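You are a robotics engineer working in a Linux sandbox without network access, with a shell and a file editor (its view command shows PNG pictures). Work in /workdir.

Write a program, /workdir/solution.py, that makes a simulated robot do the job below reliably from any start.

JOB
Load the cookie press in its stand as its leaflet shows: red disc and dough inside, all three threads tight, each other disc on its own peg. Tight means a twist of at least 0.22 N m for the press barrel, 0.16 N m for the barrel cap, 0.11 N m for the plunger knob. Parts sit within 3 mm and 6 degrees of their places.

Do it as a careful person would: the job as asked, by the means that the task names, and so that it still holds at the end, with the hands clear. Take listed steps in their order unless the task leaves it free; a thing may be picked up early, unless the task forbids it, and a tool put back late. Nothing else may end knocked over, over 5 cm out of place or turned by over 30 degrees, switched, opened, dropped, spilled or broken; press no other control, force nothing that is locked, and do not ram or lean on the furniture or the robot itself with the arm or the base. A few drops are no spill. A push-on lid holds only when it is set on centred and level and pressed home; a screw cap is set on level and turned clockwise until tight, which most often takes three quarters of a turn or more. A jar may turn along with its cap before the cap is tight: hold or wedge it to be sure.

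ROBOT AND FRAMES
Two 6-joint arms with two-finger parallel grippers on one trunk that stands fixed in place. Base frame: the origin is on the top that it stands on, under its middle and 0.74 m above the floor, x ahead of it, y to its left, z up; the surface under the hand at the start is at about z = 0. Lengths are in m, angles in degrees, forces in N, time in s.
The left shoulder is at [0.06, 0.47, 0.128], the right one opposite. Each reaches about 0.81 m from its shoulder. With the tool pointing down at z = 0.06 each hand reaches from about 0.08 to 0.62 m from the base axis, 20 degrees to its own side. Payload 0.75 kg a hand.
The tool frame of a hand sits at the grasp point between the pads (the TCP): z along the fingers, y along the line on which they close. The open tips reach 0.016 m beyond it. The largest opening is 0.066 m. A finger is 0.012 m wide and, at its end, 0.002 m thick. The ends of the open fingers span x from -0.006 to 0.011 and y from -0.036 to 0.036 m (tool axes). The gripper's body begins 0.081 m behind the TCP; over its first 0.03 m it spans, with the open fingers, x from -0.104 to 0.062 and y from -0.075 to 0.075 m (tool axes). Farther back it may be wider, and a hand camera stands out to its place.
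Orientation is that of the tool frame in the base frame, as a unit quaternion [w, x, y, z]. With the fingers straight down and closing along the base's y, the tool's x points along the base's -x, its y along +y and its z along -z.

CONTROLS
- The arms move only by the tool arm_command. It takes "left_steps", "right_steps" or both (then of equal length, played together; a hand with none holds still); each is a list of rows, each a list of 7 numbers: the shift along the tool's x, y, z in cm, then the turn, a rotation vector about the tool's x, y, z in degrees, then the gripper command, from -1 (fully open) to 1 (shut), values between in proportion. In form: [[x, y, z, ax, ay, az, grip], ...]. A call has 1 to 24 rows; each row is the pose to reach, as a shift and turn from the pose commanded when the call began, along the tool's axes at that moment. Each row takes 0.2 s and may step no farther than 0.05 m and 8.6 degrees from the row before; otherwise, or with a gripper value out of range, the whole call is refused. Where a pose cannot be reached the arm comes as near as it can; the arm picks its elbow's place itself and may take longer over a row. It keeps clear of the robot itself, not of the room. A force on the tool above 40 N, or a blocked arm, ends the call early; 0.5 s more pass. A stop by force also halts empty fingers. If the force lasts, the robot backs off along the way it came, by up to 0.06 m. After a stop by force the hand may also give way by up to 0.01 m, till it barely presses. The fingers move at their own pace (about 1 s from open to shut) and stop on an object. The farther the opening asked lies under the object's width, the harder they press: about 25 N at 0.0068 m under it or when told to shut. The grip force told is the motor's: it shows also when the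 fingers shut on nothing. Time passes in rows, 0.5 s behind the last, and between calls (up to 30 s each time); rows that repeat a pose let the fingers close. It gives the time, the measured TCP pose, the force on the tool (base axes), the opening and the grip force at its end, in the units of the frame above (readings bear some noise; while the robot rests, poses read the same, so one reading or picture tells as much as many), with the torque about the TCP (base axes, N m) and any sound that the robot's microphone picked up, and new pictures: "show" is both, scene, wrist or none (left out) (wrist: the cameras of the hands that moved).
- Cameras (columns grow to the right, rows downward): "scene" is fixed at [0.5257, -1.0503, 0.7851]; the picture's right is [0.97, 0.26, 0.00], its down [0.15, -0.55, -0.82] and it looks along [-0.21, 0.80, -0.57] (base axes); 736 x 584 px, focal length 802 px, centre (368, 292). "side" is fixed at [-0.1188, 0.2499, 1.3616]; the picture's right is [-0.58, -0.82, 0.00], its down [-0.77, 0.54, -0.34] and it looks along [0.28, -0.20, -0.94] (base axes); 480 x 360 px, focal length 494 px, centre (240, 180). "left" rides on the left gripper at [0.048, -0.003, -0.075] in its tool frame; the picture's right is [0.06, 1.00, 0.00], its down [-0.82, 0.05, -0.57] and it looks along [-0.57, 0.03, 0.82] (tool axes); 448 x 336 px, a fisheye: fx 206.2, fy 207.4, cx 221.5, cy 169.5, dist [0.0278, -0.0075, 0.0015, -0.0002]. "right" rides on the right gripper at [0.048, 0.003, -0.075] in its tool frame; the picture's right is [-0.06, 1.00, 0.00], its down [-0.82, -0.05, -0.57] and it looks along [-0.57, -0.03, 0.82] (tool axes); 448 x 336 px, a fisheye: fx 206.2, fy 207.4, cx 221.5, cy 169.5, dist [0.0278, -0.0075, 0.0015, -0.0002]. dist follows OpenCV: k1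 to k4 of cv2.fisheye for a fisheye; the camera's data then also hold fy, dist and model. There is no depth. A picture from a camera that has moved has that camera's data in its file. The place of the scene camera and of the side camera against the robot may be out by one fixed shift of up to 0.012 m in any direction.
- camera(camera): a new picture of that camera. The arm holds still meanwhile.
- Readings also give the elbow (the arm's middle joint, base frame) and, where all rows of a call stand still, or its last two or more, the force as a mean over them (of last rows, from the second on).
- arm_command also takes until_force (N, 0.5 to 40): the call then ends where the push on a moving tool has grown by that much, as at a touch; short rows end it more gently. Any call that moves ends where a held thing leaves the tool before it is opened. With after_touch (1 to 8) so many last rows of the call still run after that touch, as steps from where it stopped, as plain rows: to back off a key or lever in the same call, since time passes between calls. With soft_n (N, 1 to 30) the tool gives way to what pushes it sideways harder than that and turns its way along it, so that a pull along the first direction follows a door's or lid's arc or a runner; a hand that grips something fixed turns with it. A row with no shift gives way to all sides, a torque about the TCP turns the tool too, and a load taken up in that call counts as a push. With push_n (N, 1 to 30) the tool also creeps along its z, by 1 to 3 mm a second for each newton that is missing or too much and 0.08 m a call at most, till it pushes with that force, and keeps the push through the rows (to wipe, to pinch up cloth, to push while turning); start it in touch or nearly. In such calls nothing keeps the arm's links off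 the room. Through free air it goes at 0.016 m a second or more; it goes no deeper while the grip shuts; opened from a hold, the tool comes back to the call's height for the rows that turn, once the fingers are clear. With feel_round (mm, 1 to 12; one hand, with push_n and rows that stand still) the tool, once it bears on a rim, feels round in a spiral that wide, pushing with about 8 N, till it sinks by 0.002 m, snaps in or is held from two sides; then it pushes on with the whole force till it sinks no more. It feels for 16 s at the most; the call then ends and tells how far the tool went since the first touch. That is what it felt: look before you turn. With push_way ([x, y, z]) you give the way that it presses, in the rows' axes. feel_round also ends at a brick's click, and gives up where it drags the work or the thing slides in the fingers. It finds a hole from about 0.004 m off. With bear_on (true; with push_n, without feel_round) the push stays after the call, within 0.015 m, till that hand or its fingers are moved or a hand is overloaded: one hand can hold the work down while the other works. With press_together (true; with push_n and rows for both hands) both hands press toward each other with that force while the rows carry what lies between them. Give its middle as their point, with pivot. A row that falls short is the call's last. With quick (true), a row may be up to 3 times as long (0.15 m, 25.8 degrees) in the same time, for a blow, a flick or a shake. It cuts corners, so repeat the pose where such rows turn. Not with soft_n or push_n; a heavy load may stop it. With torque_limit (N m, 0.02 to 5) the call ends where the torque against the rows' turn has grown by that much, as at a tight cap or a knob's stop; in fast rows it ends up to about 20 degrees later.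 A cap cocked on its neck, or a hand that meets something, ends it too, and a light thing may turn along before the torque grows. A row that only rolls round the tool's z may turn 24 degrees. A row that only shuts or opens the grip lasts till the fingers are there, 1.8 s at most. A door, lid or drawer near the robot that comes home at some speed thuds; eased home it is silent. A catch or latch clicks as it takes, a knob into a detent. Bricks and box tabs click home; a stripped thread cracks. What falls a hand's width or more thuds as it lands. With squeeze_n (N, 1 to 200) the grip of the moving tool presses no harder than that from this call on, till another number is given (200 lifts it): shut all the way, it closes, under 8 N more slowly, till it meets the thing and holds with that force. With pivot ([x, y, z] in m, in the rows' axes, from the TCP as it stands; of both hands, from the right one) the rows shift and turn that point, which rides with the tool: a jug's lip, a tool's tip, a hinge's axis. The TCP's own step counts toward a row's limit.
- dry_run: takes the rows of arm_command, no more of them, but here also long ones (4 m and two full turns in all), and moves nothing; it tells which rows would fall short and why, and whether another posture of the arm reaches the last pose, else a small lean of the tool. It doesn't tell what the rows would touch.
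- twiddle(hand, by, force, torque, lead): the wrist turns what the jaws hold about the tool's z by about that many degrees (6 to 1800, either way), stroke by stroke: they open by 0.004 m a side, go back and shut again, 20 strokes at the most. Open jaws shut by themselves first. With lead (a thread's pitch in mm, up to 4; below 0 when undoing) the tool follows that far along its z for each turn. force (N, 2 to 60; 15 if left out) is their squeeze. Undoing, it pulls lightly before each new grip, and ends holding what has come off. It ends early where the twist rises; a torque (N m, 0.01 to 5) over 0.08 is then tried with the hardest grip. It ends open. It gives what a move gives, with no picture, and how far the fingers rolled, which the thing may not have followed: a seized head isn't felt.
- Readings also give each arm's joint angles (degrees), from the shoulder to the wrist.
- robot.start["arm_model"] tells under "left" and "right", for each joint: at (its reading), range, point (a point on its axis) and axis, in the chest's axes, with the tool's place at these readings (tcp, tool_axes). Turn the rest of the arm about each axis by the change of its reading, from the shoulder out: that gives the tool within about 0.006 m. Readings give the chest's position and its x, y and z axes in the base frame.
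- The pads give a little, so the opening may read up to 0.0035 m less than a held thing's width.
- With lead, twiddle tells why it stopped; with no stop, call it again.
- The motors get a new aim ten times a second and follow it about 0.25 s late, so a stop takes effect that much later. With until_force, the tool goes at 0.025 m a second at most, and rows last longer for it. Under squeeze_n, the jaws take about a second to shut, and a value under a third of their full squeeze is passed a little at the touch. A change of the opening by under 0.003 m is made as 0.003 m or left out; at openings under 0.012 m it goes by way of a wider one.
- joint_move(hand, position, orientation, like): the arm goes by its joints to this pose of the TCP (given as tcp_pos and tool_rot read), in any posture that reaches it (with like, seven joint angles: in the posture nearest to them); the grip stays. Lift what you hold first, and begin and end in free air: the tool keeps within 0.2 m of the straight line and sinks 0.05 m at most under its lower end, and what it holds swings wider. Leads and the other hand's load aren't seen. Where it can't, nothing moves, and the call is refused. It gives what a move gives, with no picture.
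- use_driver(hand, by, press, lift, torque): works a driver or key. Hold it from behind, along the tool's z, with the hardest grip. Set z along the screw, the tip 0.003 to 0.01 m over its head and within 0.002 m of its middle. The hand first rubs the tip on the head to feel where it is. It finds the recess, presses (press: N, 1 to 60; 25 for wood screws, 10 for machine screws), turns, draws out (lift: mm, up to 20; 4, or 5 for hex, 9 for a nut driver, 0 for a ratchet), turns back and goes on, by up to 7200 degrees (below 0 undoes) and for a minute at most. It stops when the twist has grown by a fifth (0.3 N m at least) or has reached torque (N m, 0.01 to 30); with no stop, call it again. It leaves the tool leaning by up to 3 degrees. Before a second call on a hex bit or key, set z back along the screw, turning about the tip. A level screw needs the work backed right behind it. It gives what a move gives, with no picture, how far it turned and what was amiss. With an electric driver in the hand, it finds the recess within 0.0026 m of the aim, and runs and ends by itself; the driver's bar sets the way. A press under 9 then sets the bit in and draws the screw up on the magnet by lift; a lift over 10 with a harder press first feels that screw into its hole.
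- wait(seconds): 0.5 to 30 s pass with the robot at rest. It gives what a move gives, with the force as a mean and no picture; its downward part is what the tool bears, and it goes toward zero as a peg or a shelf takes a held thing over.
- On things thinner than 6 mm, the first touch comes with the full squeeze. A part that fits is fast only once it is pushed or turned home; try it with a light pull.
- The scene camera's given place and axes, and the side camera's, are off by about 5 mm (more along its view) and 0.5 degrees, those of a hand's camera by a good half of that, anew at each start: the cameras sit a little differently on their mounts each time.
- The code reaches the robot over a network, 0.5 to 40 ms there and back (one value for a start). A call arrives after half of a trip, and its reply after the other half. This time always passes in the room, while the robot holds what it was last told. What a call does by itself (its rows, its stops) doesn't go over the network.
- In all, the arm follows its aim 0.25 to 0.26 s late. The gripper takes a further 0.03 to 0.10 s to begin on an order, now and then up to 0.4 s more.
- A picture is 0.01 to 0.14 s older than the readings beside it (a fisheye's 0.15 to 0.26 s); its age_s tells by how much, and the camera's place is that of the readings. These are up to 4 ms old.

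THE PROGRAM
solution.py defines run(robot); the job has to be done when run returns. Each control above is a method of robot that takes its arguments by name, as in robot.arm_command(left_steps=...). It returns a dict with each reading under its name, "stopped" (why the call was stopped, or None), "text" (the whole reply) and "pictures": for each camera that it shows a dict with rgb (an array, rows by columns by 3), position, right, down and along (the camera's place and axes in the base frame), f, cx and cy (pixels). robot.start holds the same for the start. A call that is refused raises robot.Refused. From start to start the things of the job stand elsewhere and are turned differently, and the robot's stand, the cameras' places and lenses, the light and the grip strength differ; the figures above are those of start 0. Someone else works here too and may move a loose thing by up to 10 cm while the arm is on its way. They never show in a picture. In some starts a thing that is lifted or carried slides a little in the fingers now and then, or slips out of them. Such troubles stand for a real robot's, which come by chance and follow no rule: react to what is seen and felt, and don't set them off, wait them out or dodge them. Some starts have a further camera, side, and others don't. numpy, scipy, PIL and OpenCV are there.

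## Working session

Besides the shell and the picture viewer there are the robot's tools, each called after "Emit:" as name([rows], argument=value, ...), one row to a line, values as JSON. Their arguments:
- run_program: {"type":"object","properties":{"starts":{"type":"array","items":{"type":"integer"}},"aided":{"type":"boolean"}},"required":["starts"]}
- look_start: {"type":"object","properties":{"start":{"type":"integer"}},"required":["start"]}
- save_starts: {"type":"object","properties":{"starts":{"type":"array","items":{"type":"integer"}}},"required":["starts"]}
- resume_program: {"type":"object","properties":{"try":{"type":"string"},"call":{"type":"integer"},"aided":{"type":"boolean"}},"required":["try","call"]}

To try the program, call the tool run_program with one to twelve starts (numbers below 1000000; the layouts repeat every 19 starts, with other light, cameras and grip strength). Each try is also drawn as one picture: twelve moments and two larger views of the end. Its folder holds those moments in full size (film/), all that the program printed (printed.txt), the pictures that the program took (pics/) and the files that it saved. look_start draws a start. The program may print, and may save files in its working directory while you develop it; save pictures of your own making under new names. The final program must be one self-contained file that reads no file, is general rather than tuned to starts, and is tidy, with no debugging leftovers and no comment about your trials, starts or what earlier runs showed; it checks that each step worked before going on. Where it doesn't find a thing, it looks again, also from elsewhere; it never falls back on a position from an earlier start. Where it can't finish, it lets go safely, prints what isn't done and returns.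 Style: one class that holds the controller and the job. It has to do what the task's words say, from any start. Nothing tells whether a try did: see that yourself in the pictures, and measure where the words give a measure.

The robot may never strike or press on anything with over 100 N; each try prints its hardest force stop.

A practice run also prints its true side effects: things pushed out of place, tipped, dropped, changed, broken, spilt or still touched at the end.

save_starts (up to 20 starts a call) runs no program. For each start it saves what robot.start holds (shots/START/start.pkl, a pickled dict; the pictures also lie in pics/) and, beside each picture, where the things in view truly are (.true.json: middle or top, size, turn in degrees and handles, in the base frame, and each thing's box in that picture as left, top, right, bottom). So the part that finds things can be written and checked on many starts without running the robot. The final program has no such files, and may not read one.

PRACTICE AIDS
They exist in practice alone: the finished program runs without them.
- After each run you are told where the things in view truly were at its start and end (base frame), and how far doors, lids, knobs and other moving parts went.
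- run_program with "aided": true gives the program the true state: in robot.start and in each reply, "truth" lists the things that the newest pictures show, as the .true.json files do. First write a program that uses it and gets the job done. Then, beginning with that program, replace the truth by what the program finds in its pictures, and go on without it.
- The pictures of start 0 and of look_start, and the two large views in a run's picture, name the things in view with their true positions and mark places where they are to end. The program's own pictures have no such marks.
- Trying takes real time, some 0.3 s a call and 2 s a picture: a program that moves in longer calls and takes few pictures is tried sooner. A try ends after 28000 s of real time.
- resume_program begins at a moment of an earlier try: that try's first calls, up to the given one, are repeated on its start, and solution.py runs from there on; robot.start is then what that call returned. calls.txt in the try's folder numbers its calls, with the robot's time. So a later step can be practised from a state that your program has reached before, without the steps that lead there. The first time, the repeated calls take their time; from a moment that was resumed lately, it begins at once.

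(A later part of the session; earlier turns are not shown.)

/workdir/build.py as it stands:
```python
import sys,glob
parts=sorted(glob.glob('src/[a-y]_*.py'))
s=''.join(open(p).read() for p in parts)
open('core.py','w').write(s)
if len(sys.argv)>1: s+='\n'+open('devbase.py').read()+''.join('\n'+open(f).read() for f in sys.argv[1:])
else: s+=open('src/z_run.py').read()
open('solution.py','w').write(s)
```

Emit:
run_program(starts=[133,134,135,136,137,138,139,140,141,142,143,144])

```text
start 133: the program ran to its end; ended at 1468 s after 1067 calls; force stops 0; side effects: none; picture: runs/091_start133/film.png
truly, at the start (base frame, m): press stand middle [0.207, -0.053, 0.028], turned 155.0 degrees; nose ring middle [0.43, 0.34, 0.01], turned -38.0 degrees; blue disc middle [0.234, -0.242, 0.016], turned -112.0 degrees; red disc middle [0.302, -0.269, 0.016], turned -112.0 degrees; green disc middle [0.371, -0.297, 0.016], turned -112.0 degrees; yellow disc middle [0.44, -0.324, 0.016], turned -112.0 degrees; chilled dough log middle [0.257, 0.248, 0.034], turned -75.0 degrees; press plunger middle [0.138, 0.116, 0.045], turned 68.0 degrees; press barrel middle [0.481, 0.205, 0.026], turned -3.0 degrees; barrel cap middle [0.26, 0.122, 0.009], turned 176.0 degrees; plunger knob middle [0.39, 0.127, 0.016], turned -73.0 degrees; ribbed drainer middle [0.337, -0.283, 0.007], turned -112.0 degrees; white saucer middle [0.257, 0.248, 0.007], turned -75.0 degrees; press leaflet middle [0.634, -0.03, 0.133], turned -90.0 degrees
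truly, at the end (base frame, m): press stand middle [0.208, -0.055, 0.028], turned 155.0 degrees; nose ring middle [0.269, -0.084, 0.032], turned -111.0 degrees; blue disc middle [0.185, -0.079, 0.041], turned 103.0 degrees; red disc middle [0.27, -0.085, 0.028], turned -59.0 degrees; green disc middle [0.212, -0.022, 0.041], turned -17.0 degrees; yellow disc middle [0.14, -0.024, 0.041], turned 13.0 degrees; chilled dough log middle [0.27, -0.082, 0.061], turned 72.0 degrees; press plunger middle [0.268, -0.084, 0.136], turned 177.0 degrees; press barrel middle [0.269, -0.084, 0.081], turned -106.0 degrees; barrel cap middle [0.269, -0.084, 0.128], turned -36.0 degrees; plunger knob middle [0.268, -0.084, 0.185], turned 44.0 degrees; sugar bee middle [0.305, -0.58, 0.038], turned 0.0 degrees; sugar bee middle [0.253, -0.58, 0.038], turned 0.0 degrees; cake pillar middle [0.357, -0.58, 0.05], turned -90.0 degrees; ribbed drainer middle [0.337, -0.283, 0.007], turned -112.0 degrees; sugar bee middle [0.305, -0.635, 0.038], turned 0.0 degrees
Trying again: the barrel's thread did not catch, so its other end goes down.
The cookie press is loaded.

start 134: the program ran to its end; ended at 1826 s after 1336 calls; force stops 0; side effects: none; picture: runs/091_start134/film.png
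truly, at the start (base frame, m): press stand middle [0.296, -0.085, 0.028], turned -144.0 degrees; nose ring middle [0.125, 0.127, 0.01], turned -96.0 degrees; blue disc middle [0.233, -0.29, 0.016], turned -97.0 degrees; red disc middle [0.306, -0.299, 0.016], turned -97.0 degrees; green disc middle [0.379, -0.309, 0.016], turned -97.0 degrees; yellow disc middle [0.453, -0.318, 0.016], turned -97.0 degrees; chilled dough log middle [0.228, 0.275, 0.034], turned -99.0 degrees; press plunger middle [0.484, -0.033, 0.045], turned 63.0 degrees; press barrel middle [0.449, 0.154, 0.026], turned 11.0 degrees; barrel cap middle [0.248, 0.104, 0.009], turned -51.0 degrees; plunger knob middle [0.489, -0.16, 0.016], turned -69.0 degrees; ribbed drainer middle [0.343, -0.304, 0.007], turned -97.0 degrees; white saucer middle [0.228, 0.275, 0.007], turned -99.0 degrees; cake pillar middle [0.357, -0.58, 0.05], turned -90.0 degrees; sugar bee middle [0.305, -0.58, 0.038], turned 0.0 degrees; press leaflet middle [0.634, -0.03, 0.133], turned -90.0 degrees
truly, at the end (base frame, m): press stand middle [0.308, -0.088, 0.028], turned -147.0 degrees; nose ring middle [0.364, -0.051, 0.032], turned -100.0 degrees; blue disc middle [0.314, -0.122, 0.041], turned 85.0 degrees; red disc middle [0.364, -0.049, 0.028], turned -78.0 degrees; green disc middle [0.279, -0.069, 0.041], turned 40.0 degrees; yellow disc middle [0.243, -0.131, 0.041], turned -50.0 degrees; chilled dough log middle [0.365, -0.051, 0.061], turned 60.0 degrees; press plunger middle [0.364, -0.051, 0.136], turned -133.0 degrees; press barrel middle [0.364, -0.051, 0.081], turned -46.0 degrees; barrel cap middle [0.364, -0.051, 0.128], turned 104.0 degrees; plunger knob middle [0.364, -0.051, 0.185], turned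 117.0 degrees; sugar bee middle [0.305, -0.58, 0.038], turned 0.0 degrees; sugar bee middle [0.253, -0.58, 0.038], turned 0.0 degrees; cake pillar middle [0.357, -0.58, 0.05], turned -90.0 degrees; ribbed drainer middle [0.343, -0.304, 0.007], turned -97.0 degrees; white saucer middle [0.228, 0.275, 0.007], turned -99.0 degrees
Trying again: the barrel's thread did not catch, so its other end goes down.
Trying again: the barrel part slipped from the fingers.
Trying again: the barrel's thread did not catch, so its other end goes down.
The cookie press is loaded.

start 135: the program ran to its end; ended at 1453 s after 1043 calls; force stops 0; side effects: none; picture: runs/091_start135/film.png
truly, at the start (base frame, m): press stand middle [0.312, 0.003, 0.028], turned -91.0 degrees; nose ring middle [0.168, -0.015, 0.01], turned -60.0 degrees; blue disc middle [0.245, -0.319, 0.016], turned -77.0 degrees; red disc middle [0.317, -0.303, 0.016], turned -77.0 degrees; green disc middle [0.389, -0.286, 0.016], turned -77.0 degrees; yellow disc middle [0.462, -0.269, 0.016], turned -77.0 degrees; chilled dough log middle [0.275, 0.29, 0.034], turned -90.0 degrees; press plunger middle [0.22, 0.41, 0.045], turned 17.0 degrees; press barrel middle [0.283, 0.188, 0.026], turned 44.0 degrees; barrel cap middle [0.168, 0.119, 0.009], turned 169.0 degrees; plunger knob middle [0.391, 0.309, 0.016], turned 86.0 degrees; white saucer middle [0.275, 0.29, 0.007], turned -90.0 degrees; ribbed drainer middle [0.353, -0.294, 0.007], turned -77.0 degrees; press leaflet middle [0.634, 0.02, 0.133], turned -90.0 degrees; sugar bee middle [0.305, -0.53, 0.038], turned 0.0 degrees; cake pillar middle [0.357, -0.53, 0.05], turned -90.0 degrees
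truly, at the end (base frame, m): press stand middle [0.314, 0.005, 0.028], turned -91.0 degrees; nose ring middle [0.315, 0.074, 0.032], turned -52.0 degrees; blue disc middle [0.345, -0.007, 0.041], turned -153.0 degrees; red disc middle [0.316, 0.074, 0.028], turned -53.0 degrees; green disc middle [0.283, -0.006, 0.041], turned 103.0 degrees; yellow disc middle [0.311, -0.071, 0.041], turned -47.0 degrees; chilled dough log middle [0.317, 0.075, 0.061], turned -116.0 degrees; press plunger middle [0.316, 0.074, 0.136], turned 129.0 degrees; press barrel middle [0.315, 0.074, 0.081], turned -76.0 degrees; barrel cap middle [0.315, 0.074, 0.128], turned 3.0 degrees; plunger knob middle [0.316, 0.074, 0.185], turned -143.0 degrees; sugar bee middle [0.253, -0.53, 0.038], turned 0.0 degrees; sugar bee middle [0.305, -0.53, 0.038], turned 0.0 degrees; cake pillar middle [0.357, -0.53, 0.05], turned -90.0 degrees; sugar bee middle [0.253, -0.585, 0.038], turned 0.0 degrees; sugar bee middle [0.305, -0.585, 0.038], turned 0.0 degrees
Trying again: the barrel's thread did not catch, so its other end goes down.
The cookie press is loaded.

start 136: the program ran to its end; ended at 1534 s after 1121 calls; force stops 0; side effects: none; picture: runs/091_start136/film.png
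truly, at the start (base frame, m): press stand middle [0.303, -0.02, 0.028], turned -92.0 degrees; nose ring middle [0.159, 0.016, 0.01], turned 44.0 degrees; blue disc middle [0.202, -0.26, 0.016], turned -97.0 degrees; red disc middle [0.276, -0.269, 0.016], turned -97.0 degrees; green disc middle [0.349, -0.278, 0.016], turned -97.0 degrees; yellow disc middle [0.423, -0.287, 0.016], turned -97.0 degrees; chilled dough log middle [0.212, 0.29, 0.034], turned -88.0 degrees; press plunger middle [0.37, 0.175, 0.045], turned 158.0 degrees; press barrel middle [0.479, 0.101, 0.026], turned -125.0 degrees; barrel cap middle [0.339, 0.345, 0.009], turned 74.0 degrees; plunger knob middle [0.43, -0.022, 0.016], turned 68.0 degrees; white saucer middle [0.212, 0.29, 0.007], turned -88.0 degrees; ribbed drainer middle [0.313, -0.274, 0.007], turned -97.0 degrees; press leaflet middle [0.634, 0.02, 0.133], turned -90.0 degrees; cake pillar middle [0.357, -0.53, 0.05], turned -90.0 degrees; sugar bee middle [0.305, -0.53, 0.038], turned 0.0 degrees
truly, at the end (base frame, m): press stand middle [0.302, -0.02, 0.028], turned -92.0 degrees; nose ring middle [0.304, 0.048, 0.032], turned 58.0 degrees; blue disc middle [0.334, -0.034, 0.041], turned -144.0 degrees; red disc middle [0.304, 0.047, 0.028], turned -52.0 degrees; green disc middle [0.27, -0.032, 0.041], turned 96.0 degrees; yellow disc middle [0.3, -0.097, 0.041], turned -54.0 degrees; chilled dough log middle [0.303, 0.049, 0.061], turned -114.0 degrees; press plunger middle [0.303, 0.048, 0.136], turned -85.0 degrees; press barrel middle [0.304, 0.048, 0.081], turned -76.0 degrees; barrel cap middle [0.304, 0.048, 0.128], turned -142.0 degrees; plunger knob middle [0.303, 0.048, 0.185], turned -147.0 degrees;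 sugar bee middle [0.305, -0.53, 0.038], turned 0.0 degrees; sugar bee middle [0.253, -0.53, 0.038], turned 0.0 degrees; cake pillar middle [0.357, -0.53, 0.05], turned -90.0 degrees; sugar bee middle [0.305, -0.585, 0.038], turned 0.0 degrees; sugar bee middle [0.253, -0.585, 0.038], turned 0.0 degrees
Trying again: the barrel's thread did not catch, so its other end goes down.
The cookie press is loaded.

start 137: the program ran to its end; ended at 1454 s after 1048 calls; force stops 0; side effects: none; picture: runs/091_start137/film.png
truly, at the start (base frame, m): press stand middle [0.31, 0.03, 0.028], turned -90.0 degrees; nose ring middle [0.139, 0.027, 0.01], turned -38.0 degrees; blue disc middle [0.226, -0.264, 0.016], turned -82.0 degrees; red disc middle [0.299, -0.254, 0.016], turned -82.0 degrees; green disc middle [0.372, -0.244, 0.016], turned -82.0 degrees; yellow disc middle [0.446, -0.234, 0.016], turned -82.0 degrees; chilled dough log middle [0.298, 0.379, 0.034], turned -55.0 degrees; press plunger middle [0.428, -0.031, 0.045], turned 177.0 degrees; press barrel middle [0.465, 0.359, 0.026], turned 113.0 degrees; barrel cap middle [0.292, 0.252, 0.009], turned 76.0 degrees; plunger knob middle [0.108, 0.221, 0.016], turned -19.0 degrees; ribbed drainer middle [0.336, -0.249, 0.007], turned -82.0 degrees; white saucer middle [0.298, 0.379, 0.007], turned -55.0 degrees; press leaflet middle [0.604, 0.065, 0.133], turned -87.0 degrees; cake pillar middle [0.357, -0.48, 0.05], turned -90.0 degrees; sugar bee middle [0.305, -0.48, 0.038], turned 0.0 degrees
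truly, at the end (base frame, m): press stand middle [0.314, 0.029, 0.028], turned -91.0 degrees; nose ring middle [0.316, 0.098, 0.032], turned -25.0 degrees; blue disc middle [0.348, 0.017, 0.041], turned -143.0 degrees; red disc middle [0.317, 0.097, 0.028], turned -58.0 degrees; green disc middle [0.283, 0.017, 0.041], turned 96.0 degrees; yellow disc middle [0.314, -0.046, 0.041], turned -54.0 degrees; chilled dough log middle [0.315, 0.099, 0.061], turned -126.0 degrees; press plunger middle [0.316, 0.099, 0.136], turned -19.0 degrees; press barrel middle [0.316, 0.098, 0.081], turned -76.0 degrees; barrel cap middle [0.316, 0.098, 0.128], turned -123.0 degrees; plunger knob middle [0.316, 0.099, 0.185], turned -44.0 degrees; sugar bee middle [0.253, -0.48, 0.038], turned 0.0 degrees; sugar bee middle [0.305, -0.48, 0.038], turned 0.0 degrees; cake pillar middle [0.357, -0.48, 0.05], turned -90.0 degrees; sugar bee middle [0.253, -0.535, 0.038], turned 0.0 degrees; sugar bee middle [0.305, -0.535, 0.038], turned 0.0 degrees
Trying again: the barrel's thread did not catch, so its other end goes down.
The cookie press is loaded.

start 138: the program ran to its end; ended at 1609 s after 1153 calls; force stops 0; side effects: none; picture: runs/091_start138/film.png
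truly, at the start (base frame, m): press stand middle [0.297, -0.053, 0.028], turned -95.0 degrees; nose ring middle [0.449, 0.263, 0.01], turned -160.0 degrees; blue disc middle [0.212, -0.289, 0.016], turned -89.0 degrees; red disc middle [0.286, -0.288, 0.016], turned -89.0 degrees; green disc middle [0.36, -0.286, 0.016], turned -89.0 degrees; yellow disc middle [0.434, -0.284, 0.016], turned -89.0 degrees; chilled dough log middle [0.232, 0.307, 0.034], turned -70.0 degrees; press plunger middle [0.367, 0.38, 0.045], turned -3.0 degrees; press barrel middle [0.127, 0.042, 0.026], turned -98.0 degrees; barrel cap middle [0.438, -0.09, 0.009], turned -146.0 degrees; plunger knob middle [0.428, 0.092, 0.016], turned 14.0 degrees; ribbed drainer middle [0.323, -0.287, 0.007], turned -89.0 degrees; white saucer middle [0.232, 0.307, 0.007], turned -70.0 degrees; cake pillar middle [0.357, -0.53, 0.05], turned -90.0 degrees; press leaflet middle [0.612, 0.062, 0.133], turned -89.0 degrees; sugar bee middle [0.305, -0.53, 0.038], turned 0.0 degrees
truly, at the end (base frame, m): press stand middle [0.295, -0.056, 0.028], turned -94.0 degrees; nose ring middle [0.299, 0.012, 0.032], turned -179.0 degrees; blue disc middle [0.325, -0.069, 0.041], turned -154.0 degrees; red disc middle [0.299, 0.013, 0.028], turned -64.0 degrees; green disc middle [0.261, -0.065, 0.041], turned 86.0 degrees; yellow disc middle [0.288, -0.132, 0.041], turned -63.0 degrees; chilled dough log middle [0.3, 0.013, 0.061], turned -171.0 degrees; press plunger middle [0.298, 0.013, 0.136], turned 112.0 degrees; press barrel middle [0.299, 0.012, 0.081], turned -61.0 degrees; barrel cap middle [0.299, 0.012, 0.128], turned 35.0 degrees; plunger knob middle [0.298, 0.013, 0.185], turned 160.0 degrees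; sugar bee middle [0.305, -0.53, 0.038], turned 0.0 degrees; sugar bee middle [0.253, -0.53, 0.038], turned 0.0 degrees; cake pillar middle [0.357, -0.53, 0.05], turned -90.0 degrees; sugar bee middle [0.305, -0.585, 0.038], turned 0.0 degrees; sugar bee middle [0.253, -0.585, 0.038], turned 0.0 degrees
The cookie press is loaded.

start 139: the program ran to its end; ended at 1531 s after 1125 calls; force stops 0; side effects: none; picture: runs/091_start139/film.png
truly, at the start (base frame, m): press stand middle [0.321, -0.058, 0.028], turned 16.0 degrees; nose ring middle [0.04, 0.137, 0.01], turned 18.0 degrees; blue disc middle [0.088, -0.23, 0.016], turned -97.0 degrees; red disc middle [0.161, -0.239, 0.016], turned -97.0 degrees; green disc middle [0.235, -0.248, 0.016], turned -97.0 degrees; yellow disc middle [0.308, -0.256, 0.016], turned -97.0 degrees; chilled dough log middle [0.241, 0.235, 0.034], turned -85.0 degrees; press plunger middle [0.418, 0.241, 0.045], turned -28.0 degrees; press barrel middle [0.222, 0.378, 0.026], turned -125.0 degrees; barrel cap middle [0.381, 0.114, 0.009], turned -34.0 degrees; plunger knob middle [0.113, -0.035, 0.016], turned -75.0 degrees; ribbed drainer middle [0.198, -0.243, 0.007], turned -97.0 degrees; white saucer middle [0.241, 0.235, 0.007], turned -85.0 degrees; press leaflet middle [0.576, -0.017, 0.133], turned -90.0 degrees
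truly, at the end (base frame, m): press stand middle [0.319, -0.057, 0.028], turned 15.0 degrees; nose ring middle [0.252, -0.075, 0.032], turned -27.0 degrees; blue disc middle [0.323, -0.022, 0.041], turned -32.0 degrees; red disc middle [0.253, -0.076, 0.028], turned -69.0 degrees; green disc middle [0.338, -0.084, 0.041], turned -146.0 degrees; yellow disc middle [0.392, -0.038, 0.041], turned -66.0 degrees; chilled dough log middle [0.252, -0.077, 0.061], turned -108.0 degrees; press plunger middle [0.252, -0.076, 0.136], turned 89.0 degrees; press barrel middle [0.252, -0.075, 0.081], turned -104.0 degrees; barrel cap middle [0.252, -0.075, 0.128], turned 90.0 degrees; plunger knob middle [0.252, -0.076, 0.185], turned 58.0 degrees; cake pillar middle [0.307, -0.58, 0.05], turned -90.0 degrees; sugar bee middle [0.255, -0.58, 0.038], turned 0.0 degrees; sugar bee middle [0.203, -0.58, 0.038], turned 0.0 degrees; cake pillar middle [0.307, -0.635, 0.05], turned -90.0 degrees; sugar bee middle [0.255, -0.635, 0.038], turned 0.0 degrees
Trying again: the barrel's thread did not catch, so its other end goes down.
The cookie press is loaded.

start 140: the program ran to its end; ended at 983 s after 726 calls; force stops 0; side effects: none; picture: runs/091_start140/film.png
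truly, at the start (base frame, m): press stand middle [0.373, 0.019, 0.028], turned -170.0 degrees; nose ring middle [0.271, 0.182, 0.01], turned -169.0 degrees; blue disc middle [0.236, -0.232, 0.016], turned -84.0 degrees; red disc middle [0.31, -0.224, 0.016], turned -84.0 degrees; green disc middle [0.383, -0.216, 0.016], turned -84.0 degrees; yellow disc middle [0.457, -0.207, 0.016], turned -84.0 degrees; chilled dough log middle [0.249, 0.329, 0.034], turned -88.0 degrees; press plunger middle [0.485, 0.272, 0.045], turned -108.0 degrees; press barrel middle [0.137, -0.009, 0.026], turned -109.0 degrees; barrel cap middle [0.457, 0.16, 0.009], turned 68.0 degrees; plunger knob middle [0.4, -0.107, 0.016], turned -96.0 degrees; ribbed drainer middle [0.347, -0.22, 0.007], turned -84.0 degrees; press leaflet middle [0.618, 0.012, 0.133], turned -89.0 degrees; white saucer middle [0.249, 0.329, 0.007], turned -88.0 degrees; cake pillar middle [0.357, -0.53, 0.05], turned -90.0 degrees; sugar bee middle [0.305, -0.53, 0.038], turned 0.0 degrees
truly, at the end (base frame, m): press stand middle [0.373, 0.019, 0.028], turned -170.0 degrees; nose ring middle [0.441, 0.031, 0.032], turned -170.0 degrees; blue disc middle [0.236, -0.232, 0.016], turned -84.0 degrees; red disc middle [0.44, 0.03, 0.028], turned -25.0 degrees; green disc middle [0.383, -0.216, 0.016], turned -84.0 degrees; yellow disc middle [0.457, -0.207, 0.016], turned -84.0 degrees; chilled dough log middle [0.442, 0.031, 0.061], turned -73.0 degrees; press plunger middle [0.375, 0.141, 0.045], turned -127.0 degrees; press barrel middle [0.441, 0.031, 0.081], turned -61.0 degrees; barrel cap middle [0.457, 0.16, 0.009], turned 68.0 degrees; plunger knob middle [0.4, -0.107, 0.016], turned -96.0 degrees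; sugar bee middle [0.253, -0.53, 0.038], turned 0.0 degrees; sugar bee middle [0.305, -0.53, 0.038], turned 0.0 degrees; cake pillar middle [0.357, -0.53, 0.05], turned -90.0 degrees; sugar bee middle [0.253, -0.585, 0.038], turned 0.0 degrees; sugar bee middle [0.305, -0.585, 0.038], turned 0.0 degrees
Trying again: the right hand cannot bring the red part to its place.
Trying again: the left hand cannot bring the plunger part to its place.
Trying again: the left hand cannot bring the plunger part to its place.
Trying again: the left hand cannot bring the plunger part to its place.
Trying again: the left hand cannot bring the plunger part to its place.
Trying again: the left hand cannot bring the plunger part to its place.
Trying again: the left hand cannot bring the plunger part to its place.
Trying again: the left hand cannot bring the plunger part to its place.
Giving up: the left hand cannot bring the plunger part to its place.
Not done: put the plunger part, put the cap part, screw the cap part, put the knob part, screw the knob part, put the blue part, put the green part, put the yellow part.

start 141: the program ran to its end; ended at 1646 s after 1210 calls; force stops 0; side effects: none; picture: runs/091_start141/film.png
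truly, at the start (base frame, m): press stand middle [0.392, -0.106, 0.028], turned 175.0 degrees; nose ring middle [0.457, 0.223, 0.01], turned -145.0 degrees; blue disc middle [0.205, -0.253, 0.016], turned -87.0 degrees; red disc middle [0.279, -0.249, 0.016], turned -87.0 degrees; green disc middle [0.353, -0.245, 0.016], turned -87.0 degrees; yellow disc middle [0.427, -0.24, 0.016], turned -87.0 degrees; chilled dough log middle [0.282, 0.306, 0.034], turned -88.0 degrees; press plunger middle [0.341, 0.054, 0.045], turned -178.0 degrees; press barrel middle [0.207, 0.002, 0.026], turned 57.0 degrees; barrel cap middle [0.355, 0.133, 0.009], turned -100.0 degrees; plunger knob middle [0.132, 0.119, 0.016], turned -107.0 degrees; ribbed drainer middle [0.316, -0.247, 0.007], turned -87.0 degrees; white saucer middle [0.282, 0.306, 0.007], turned -88.0 degrees; press leaflet middle [0.634, 0.02, 0.133], turned -90.0 degrees; sugar bee middle [0.305, -0.53, 0.038], turned 0.0 degrees; cake pillar middle [0.357, -0.53, 0.05], turned -90.0 degrees
truly, at the end (base frame, m): press stand middle [0.389, -0.107, 0.028], turned 174.0 degrees; nose ring middle [0.455, -0.114, 0.032], turned 46.0 degrees; blue disc middle [0.372, -0.138, 0.041], turned 42.0 degrees; red disc middle [0.456, -0.114, 0.028], turned -86.0 degrees; green disc middle [0.381, -0.074, 0.041], turned -3.0 degrees; yellow disc middle [0.313, -0.097, 0.041], turned -93.0 degrees; chilled dough log middle [0.457, -0.114, 0.061], turned 22.0 degrees; press plunger middle [0.455, -0.114, 0.136], turned -31.0 degrees; press barrel middle [0.455, -0.114, 0.081], turned 28.0 degrees; barrel cap middle [0.455, -0.114, 0.128], turned 36.0 degrees; plunger knob middle [0.455, -0.114, 0.185], turned 17.0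 degrees; sugar bee middle [0.305, -0.53, 0.038], turned 0.0 degrees; sugar bee middle [0.253, -0.53, 0.038], turned 0.0 degrees; cake pillar middle [0.357, -0.53, 0.05], turned -90.0 degrees; sugar bee middle [0.305, -0.585, 0.038], turned 0.0 degrees; sugar bee middle [0.253, -0.585, 0.038], turned 0.0 degrees
The cookie press is loaded.

start 142: the program ran to its end; ended at 1606 s after 1189 calls; force stops 0; side effects: none; picture: runs/091_start142/film.png
truly, at the start (base frame, m): press stand middle [0.308, -0.083, 0.028], turned -95.0 degrees; nose ring middle [0.163, -0.12, 0.01], turned -177.0 degrees; blue disc middle [0.246, -0.367, 0.016], turned -79.0 degrees; red disc middle [0.319, -0.353, 0.016], turned -79.0 degrees; green disc middle [0.391, -0.338, 0.016], turned -79.0 degrees; yellow disc middle [0.464, -0.324, 0.016], turned -79.0 degrees; chilled dough log middle [0.394, 0.237, 0.034], turned -84.0 degrees; press plunger middle [0.496, 0.046, 0.045], turned -8.0 degrees; press barrel middle [0.126, 0.003, 0.026], turned 122.0 degrees; barrel cap middle [0.531, 0.239, 0.009], turned -85.0 degrees; plunger knob middle [0.44, -0.025, 0.016], turned -101.0 degrees; ribbed drainer middle [0.355, -0.345, 0.007], turned -79.0 degrees; white saucer middle [0.394, 0.237, 0.007], turned -84.0 degrees; press leaflet middle [0.634, -0.03, 0.133], turned -90.0 degrees; cake pillar middle [0.357, -0.58, 0.05], turned -90.0 degrees; sugar bee middle [0.305, -0.58, 0.038], turned 0.0 degrees
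truly, at the end (base frame, m): press stand middle [0.305, -0.078, 0.028], turned -94.0 degrees; nose ring middle [0.31, -0.009, 0.032], turned 151.0 degrees; blue disc middle [0.335, -0.092, 0.041], turned -136.0 degrees; red disc middle [0.308, -0.01, 0.028], turned -53.0 degrees; green disc middle [0.273, -0.086, 0.041], turned 112.0 degrees; yellow disc middle [0.298, -0.155, 0.041], turned -42.0 degrees; chilled dough log middle [0.31, -0.007, 0.061], turned -122.0 degrees; press plunger middle [0.309, -0.009, 0.136], turned 151.0 degrees; press barrel middle [0.31, -0.009, 0.081], turned -32.0 degrees; barrel cap middle [0.31, -0.009, 0.128], turned 46.0 degrees; plunger knob middle [0.309, -0.009, 0.185], turned 104.0 degrees; sugar bee middle [0.305, -0.58, 0.038], turned 0.0 degrees; sugar bee middle [0.253, -0.58, 0.038], turned 0.0 degrees; ribbed drainer middle [0.355, -0.345, 0.007], turned -79.0 degrees; cake pillar middle [0.357, -0.58, 0.05], turned -90.0 degrees; sugar bee middle [0.305, -0.635, 0.038], turned 0.0 degrees
Trying again: the barrel part slipped from the fingers.
Trying again: the fingers do not get round the cap part.
The cookie press is loaded.

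start 143: the program ran to its end; ended at 1368 s after 1014 calls; force stops 0; side effects: none; picture: runs/091_start143/film.png
truly, at the start (base frame, m): press stand middle [0.167, -0.076, 0.028], turned -93.0 degrees; nose ring middle [0.151, 0.126, 0.01], turned 83.0 degrees; blue disc middle [0.115, -0.25, 0.016], turned -100.0 degrees; red disc middle [0.188, -0.263, 0.016], turned -100.0 degrees; green disc middle [0.26, -0.277, 0.016], turned -100.0 degrees; yellow disc middle [0.333, -0.29, 0.016], turned -100.0 degrees; chilled dough log middle [0.2, 0.245, 0.034], turned -106.0 degrees; press plunger middle [0.3, -0.167, 0.045], turned 164.0 degrees; press barrel middle [0.393, 0.234, 0.026], turned -15.0 degrees; barrel cap middle [0.361, -0.078, 0.009], turned -6.0 degrees; plunger knob middle [0.365, 0.133, 0.016], turned -128.0 degrees; ribbed drainer middle [0.224, -0.27, 0.007], turned -100.0 degrees; press leaflet middle [0.584, -0.03, 0.133], turned -90.0 degrees; white saucer middle [0.2, 0.245, 0.007], turned -106.0 degrees
truly, at the end (base frame, m): press stand middle [0.166, -0.081, 0.028], turned -93.0 degrees; nose ring middle [0.169, -0.012, 0.032], turned 57.0 degrees; blue disc middle [0.198, -0.095, 0.041], turned -148.0 degrees; red disc middle [0.17, -0.013, 0.028], turned -64.0 degrees; green disc middle [0.134, -0.09, 0.041], turned 91.0 degrees; yellow disc middle [0.163, -0.155, 0.041], turned -59.0 degrees; chilled dough log middle [0.17, -0.013, 0.061], turned -127.0 degrees; press plunger middle [0.168, -0.012, 0.136], turned -7.0 degrees; press barrel middle [0.169, -0.012, 0.081], turned -96.0 degrees; barrel cap middle [0.169, -0.012, 0.128], turned -169.0 degrees; plunger knob middle [0.168, -0.012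, 0.185], turned 49.0 degrees; cake pillar middle [0.307, -0.58, 0.05], turned -90.0 degrees; sugar bee middle [0.255, -0.58, 0.038], turned 0.0 degrees; sugar bee middle [0.203, -0.58, 0.038], turned 0.0 degrees; ribbed drainer middle [0.224, -0.27, 0.007], turned -100.0 degrees; cake pillar middle [0.307, -0.635, 0.05], turned -90.0 degrees
Trying again: the cap part is not in its place.
The cookie press is loaded.

start 144: the program ran to its end; ended at 1610 s after 1190 calls; force stops 0; side effects: none; picture: runs/091_start144/film.png
truly, at the start (base frame, m): press stand middle [0.291, -0.025, 0.028], turned -90.0 degrees; nose ring middle [0.11, 0.094, 0.01], turned 129.0 degrees; blue disc middle [0.331, -0.27, 0.016], turned -86.0 degrees; red disc middle [0.405, -0.264, 0.016], turned -86.0 degrees; green disc middle [0.479, -0.259, 0.016], turned -86.0 degrees; yellow disc middle [0.553, -0.253, 0.016], turned -86.0 degrees; chilled dough log middle [0.177, 0.259, 0.034], turned -91.0 degrees; press plunger middle [0.417, 0.217, 0.045], turned -175.0 degrees; press barrel middle [0.58, 0.308, 0.026], turned -4.0 degrees; barrel cap middle [0.446, 0.101, 0.009], turned -70.0 degrees; plunger knob middle [0.443, -0.114, 0.016], turned 74.0 degrees; ribbed drainer middle [0.442, -0.262, 0.007], turned -86.0 degrees; white saucer middle [0.177, 0.259, 0.007], turned -91.0 degrees; press leaflet middle [0.626, 0.013, 0.133], turned -92.0 degrees; sugar bee middle [0.305, -0.53, 0.038], turned 0.0 degrees; cake pillar middle [0.357, -0.53, 0.05], turned -90.0 degrees
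truly, at the end (base frame, m): press stand middle [0.292, -0.028, 0.028], turned -90.0 degrees; nose ring middle [0.291, 0.041, 0.032], turned 132.0 degrees; blue disc middle [0.323, -0.04, 0.041], turned -145.0 degrees; red disc middle [0.291, 0.041, 0.028], turned -74.0 degrees; green disc middle [0.261, -0.039, 0.041], turned 95.0 degrees; yellow disc middle [0.291, -0.103, 0.041], turned -55.0 degrees; chilled dough log middle [0.292, 0.041, 0.061], turned -101.0 degrees; press plunger middle [0.29, 0.041, 0.136], turned -48.0 degrees; press barrel middle [0.291, 0.041, 0.081], turned -85.0 degrees; barrel cap middle [0.291, 0.041, 0.128], turned 89.0 degrees; plunger knob middle [0.29, 0.041, 0.185], turned -108.0 degrees; sugar bee middle [0.253, -0.53, 0.038], turned 0.0 degrees; sugar bee middle [0.305, -0.53, 0.038], turned 0.0 degrees; cake pillar middle [0.357, -0.53, 0.05], turned -90.0 degrees; sugar bee middle [0.253, -0.585, 0.038], turned 0.0 degrees; sugar bee middle [0.305, -0.585, 0.038], turned 0.0 degrees
Trying again: the barrel's thread did not catch, so its other end goes down.
The cookie press is loaded.
```

```bash
cd /workdir; cat t59.py; cat e16.py; ls runs/091_start140 runs/091_start140/pics | head -30; ls runs/091_start140/pics | wc -l
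```

```text
from t58 import *
from t57 import why
def trav(s,arm,goal,margin=0.025):
    try: CookiePressLoader.travel(s,arm,goal,margin)
    except Trouble as e:
        if goal is not None and not getattr(s,'shown',0)>1:
            s.shown=getattr(s,'shown',0)+1
            print(' ',e,'held',arm.held,'from',sys._getframe(1).f_code.co_name)
            for q in (s.joints(arm),goal):
                print('   ',(q/DEG).round(),s.forward(arm,q)[:3,3].round(3),[why(s,arm,s.raised(arm,q,z)) for z in(0,.025,.05,.075,.1,.15)])
            o=s.other(arm); print('    other',(s.joints(o)/DEG).round(),s.tool(o)[:3,3].round(3))
        raise
Sim.travel=trav
if __name__=='__main__':
  for seed in eval(sys.argv[2]):
    for i in eval(sys.argv[1]): go(i,seed)
class Job(Job):
    def tellfoot(s,name,x):
        s.robot.camera(camera='scene'); t,g=s.true(name),s.true('ring')
        if t and g: print('   FOOT',name,x,'true',t['foot_top_z'],'tilt',t['tilt'],'rel',((np.array(t['centre'])-g['centre'])*1e3).round(1),'ring',g['foot_top_z'][0],g['tilt'])
    def enter(s,arm,*a):
        r=super().enter(arm,*a); s.tellfoot(arm.held,round(r*1e3,1)); return r
    def sight_ring(s,arm):
        r=super().sight_ring(arm); print('   OFFSET',((s.places['red']-s.places['ring'])[:2,3]*1e3).round(1),'foot',round(s.foot('red')*1e3,1),'grasp',(arm.grasp[:3,3]*1e3).round(1),'F',s.reply[arm.name+'_wrist_force']); return r
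    def reach_in(s,h):
        s.hold=h.tool; super().reach_in(h); print('   HOLDER miss',(s.miss(h.arm,h.tool)*1e3).round(1))
def run(robot):
    drive(Job(robot))
class Job(Job):
    def advance(s):
        try: super().advance()
        except (Trouble,s.robot.Refused): raise
        except Exception: traceback.print_exc(file=sys.stdout,chain=False); raise
    def review(s):
        super().review(); print('   REVIEW',s.placed)
runs/091_start140:
calls.txt
film
film.png
pics
printed.txt
solution.py

runs/091_start140/pics:
000_left.json
000_left.png
000_right.json
000_right.png
000_scene.json
000_scene.png
000_side.json
000_side.png
004_left.json
004_left.png
008_left.json
008_left.png
011_left.json
011_left.png
015_left.json
015_left.png
018_left.json
018_left.png
022_left.json
022_left.png
025_left.json
240
```

View /workdir/runs/091_start140/film.png

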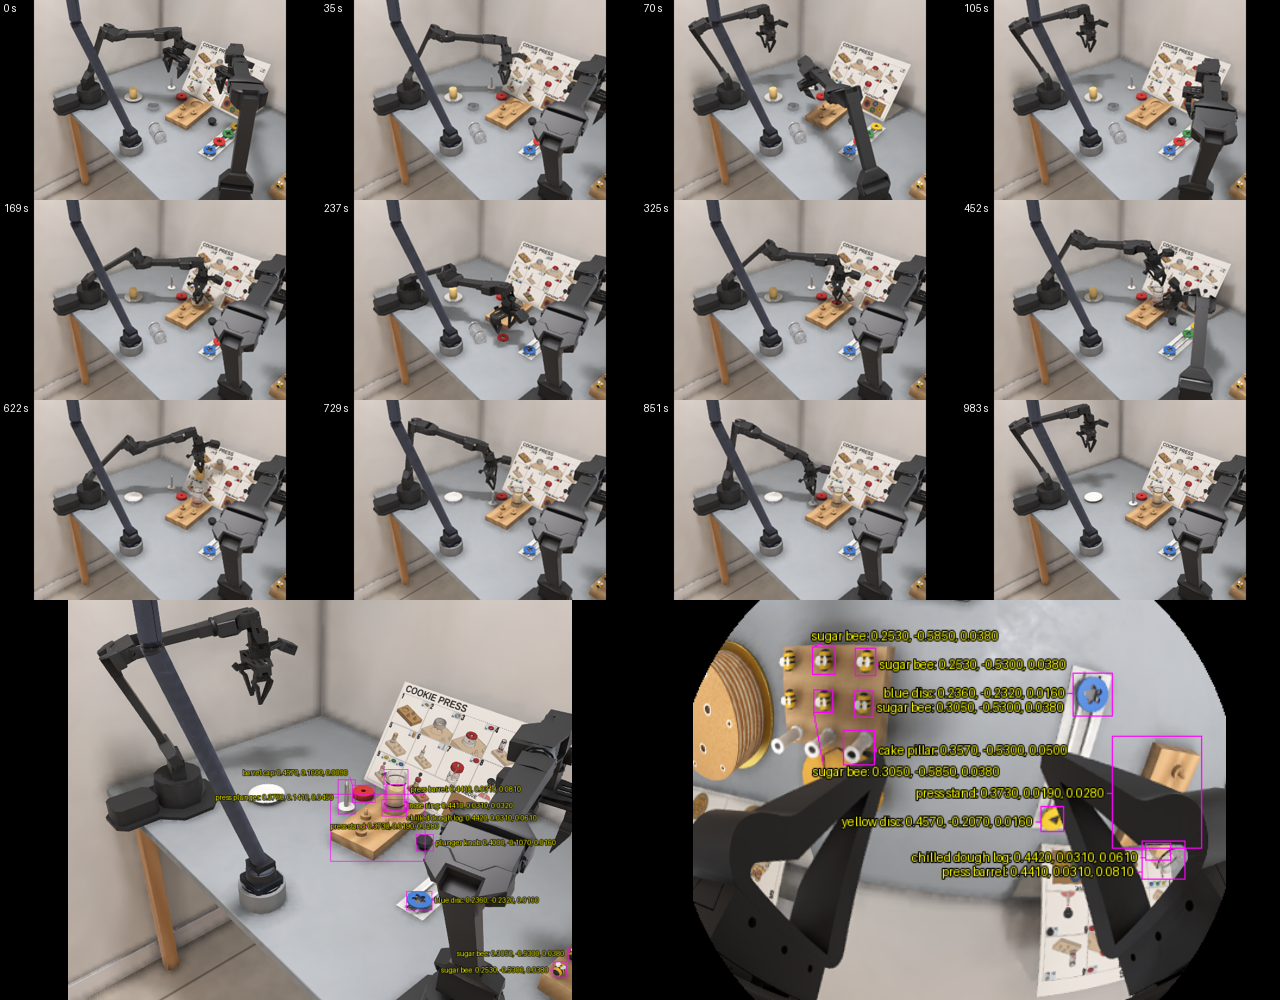

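```bash
cd /workdir && cat t58.py t57.py t81.py | head -150; ls runs/090_start*/ck_dough.pkl; python3 -c "print([(s,s%19) for s in (110,122,123,124,125,126,127,128,129,130,131,132,140)])"
```

```text
# kinematic-only rehearsal of the whole job
from lib2 import *
import t22, time, core
class Sim(CookiePressLoader):
    def setq(s,arm,q):
        arm.read=np.array(q)-arm.offsets; arm.aim=arm.read
        if arm.held: s.places[arm.held]=s.tool(arm)@arm.grasp
    def follow(s,arm,path,free=True,**o):
        if len(path): s.setq(arm,path[-1])
    def swing(s,arm,q,splits=2):
        if q is None: raise Trouble('swing out of reach')
        s.setq(arm,q)
    def press(s,arm,d): pass
    def set_fingers(s,arm,gap,squeeze=200):
        if gap>0: arm.gap=gap; return
        f=sys._getframe(1).f_locals; n=f['name']
        if f.get('holder') is arm: n=THREADS[n].base
        arm.gap=PARTS[n].width-0.001
    def look(s,arm): arm.view=SimpleNamespace(arm=arm); return arm.view
    def without(s,v,n): return v
    def sight(s,v,n,d): return s.places[n].copy()
    def sight_held(s,arm): pass
    def sight_rod(s,arm): return s.places['plunger'][:3,3].copy()
    def stand_has_moved(s,arm): return False
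    def track_stand(s,v): return True
    def shows_seated(s,v,n): return True
    def knob_has_caught(s,arm): return True
    def wind_up(s,*a): return True
    def centre_disc(s,arm,yaw): s.glide(arm,s.carrying(arm,s.home('red',.04),yaw)); return True
    def barrel_has_caught(s,arm):
        w=s.other(arm); s.view_stand(w,np.array([WELL_X,0,0.06]),(30,15,45,0)); s.park(w)
        return s.barrel_end_known or s.rng.random()<0.5
    def search(s,arm,name): pass
def make(i,seed):
    c=t22.make(i); c.__class__=Sim; c.rng=rng=np.random.default_rng(seed*100+i)
    c.clutter=np.zeros(table_grid(CLUTTER_CELL,0).shape[:2])
    if seed:
        for _ in range(200):
            d=rng.uniform(-.1,.1,2)
            if length(d)>.1: continue
            F=shifted(c.stand,np.r_[d,0])
            ok=all(length(np.maximum(np.abs(apply(inverse(F),middle(n,P))[:2])-STAND_HALF,0))>c.extent(n)+(.03 if c.on_tray(P) else .012) for n,P in c.places.items())
            corners=apply(F,[(a*.115,b*.065,0) for a in(-1,1) for b in(-1,1)])
            if ok and apply(inverse(c.leaflet),corners)[:,0].max()<-.01 and length(np.maximum(np.abs(apply(inverse(F),np.zeros(3))[:2])-STAND_HALF,0))>.07: c.stand=F; break
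    discs=[F[:2,3] for n,F in c.places.items() if n!='dough' and c.on_tray(F)]
    if len(discs)>1: c.rails=np.linalg.svd(discs-np.mean(discs,axis=0))[2][0]
    return c
def go(i,seed):
    c=make(i,seed); t0=time.time(); msgs=[]
    for a in c.arms: a.calibrated=True
    while c.steps_left():
        st=c.steps_left()[0]
        for k in range(4):
            try: k and c.withdraw(); c.advance(); break
            except Trouble as e:
                if 'other end' not in str(e):
                    import traceback; tb=traceback.extract_tb(e.__traceback__); msgs.append(f'{st[0]} {st[1]}: {e} @'+'>'.join(f.name for f in tb[2:]))
        else: msgs.append('GAVE UP'); break
    print(i,seed,'well',c.home('ring',0)[:2,3].round(2),f'{time.time()-t0:.0f}s',*(f'\n     {m} x{msgs.count(m)}' for m in dict.fromkeys(msgs)),flush=True); return c
if __name__=='__main__':
    for seed in eval(sys.argv[2]):
        for i in eval(sys.argv[1]): go(i,seed)
from lib2 import *
import core
def ck(run,start,tag):
    d,n,T=pickle.load(open(f'runs/{run:03d}_start{start}/ck_{tag}.pkl','rb')); c=CookiePressLoader.__new__(CookiePressLoader); vars(c).update(d); return c
def setq(arm,q): arm.read=q-arm.offsets; arm.aim=arm.read
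def parked(c,arm): return c.solve(arm, pose(arm.shoulder + (0.22, -0.06 * arm.side, 0.14), pointing(-15 * DEG * arm.side)))
def why(c,arm,q):
    loc={}
    def tr(f,e,a):
        if f.f_code.co_name=='clearance':
            def t2(f,e,a):
                if e=='return': loc.update(f.f_locals)
                return t2
            return t2
    sys.settrace(tr); r=c.clearance(arm,[q])[0]; sys.settrace(None)
    R=np.array([x[0] for x in loc['rooms']])-loc['own'][0,:,3]; k,j=np.unravel_index(R.argmin(),R.shape); return f'{r*1e3:.0f}(room{k},sph{j})'
if __name__=='__main__':
  for s,name in((13,'cap'),(10,'knob')):
    c=ck(67,s,name)
    for a in c.arms: setq(a,parked(c,a)); a.gap=.066
    R=c.arms[1]; print(c.places[name][:3,3])
    for h in sorted(c.holds(R,name),key=lambda h:h.cost)[:4]:
        R.gap=PARTS[THREADS[name].base].opening; g=c.solve(R,shifted(h.tool,h.back)); print(round(h.cost,2),(g/DEG).round(),[why(c,R,c.raised(R,g,z)) for z in(0,.025,.05,.075,.1,.15)])
from lib2 import *
def state(path):
    s=CookiePressLoader.__new__(CookiePressLoader); d,n,truth=pickle.load(open(path,'rb')); vars(s).update(d); return s
if __name__=='__main__':
  for st in (114,113,115,121):
    s=state(f'runs/085_start{st}/ck_red.pkl'); print(st)
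    for arm in s.arms:
      for lean in (75,65):
        g=grasp_frame(.065,lean*DEG); b=s.home_stance(arm,'barrel',g,['arm'])
        print(arm.name,lean,round(b.cost,2),None if np.isinf(b.cost) else (b.q/DEG).round())
        if st==114 and arm.name=='left' and lean==75:
          for spin in np.arange(0,360,15):
            T=s.home('barrel',.036)@on_table(0,0,spin*DEG)@inverse(g); q=[s.solve(arm,shifted(T,z*UP)) for z in (0,.031)]
            if all(x is not None for x in q): print('   ',spin,(q[0]/DEG).round(),(q[1]/DEG).round(),s.clearance(arm,q,['barrel','arm',*s.placed],OPENING,True).round(3))
runs/090_start110/ck_dough.pkl
runs/090_start122/ck_dough.pkl
runs/090_start123/ck_dough.pkl
runs/090_start124/ck_dough.pkl
runs/090_start125/ck_dough.pkl
runs/090_start126/ck_dough.pkl
runs/090_start127/ck_dough.pkl
runs/090_start128/ck_dough.pkl
runs/090_start129/ck_dough.pkl
runs/090_start130/ck_dough.pkl
runs/090_start131/ck_dough.pkl
runs/090_start132/ck_dough.pkl
[(110, 15), (122, 8), (123, 9), (124, 10), (125, 11), (126, 12), (127, 13), (128, 14), (129, 15), (130, 16), (131, 17), (132, 18), (140, 7)]
```

```bash
cd /workdir && python3 build.py x2.py e16.py && echo built
```

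```text
built
```

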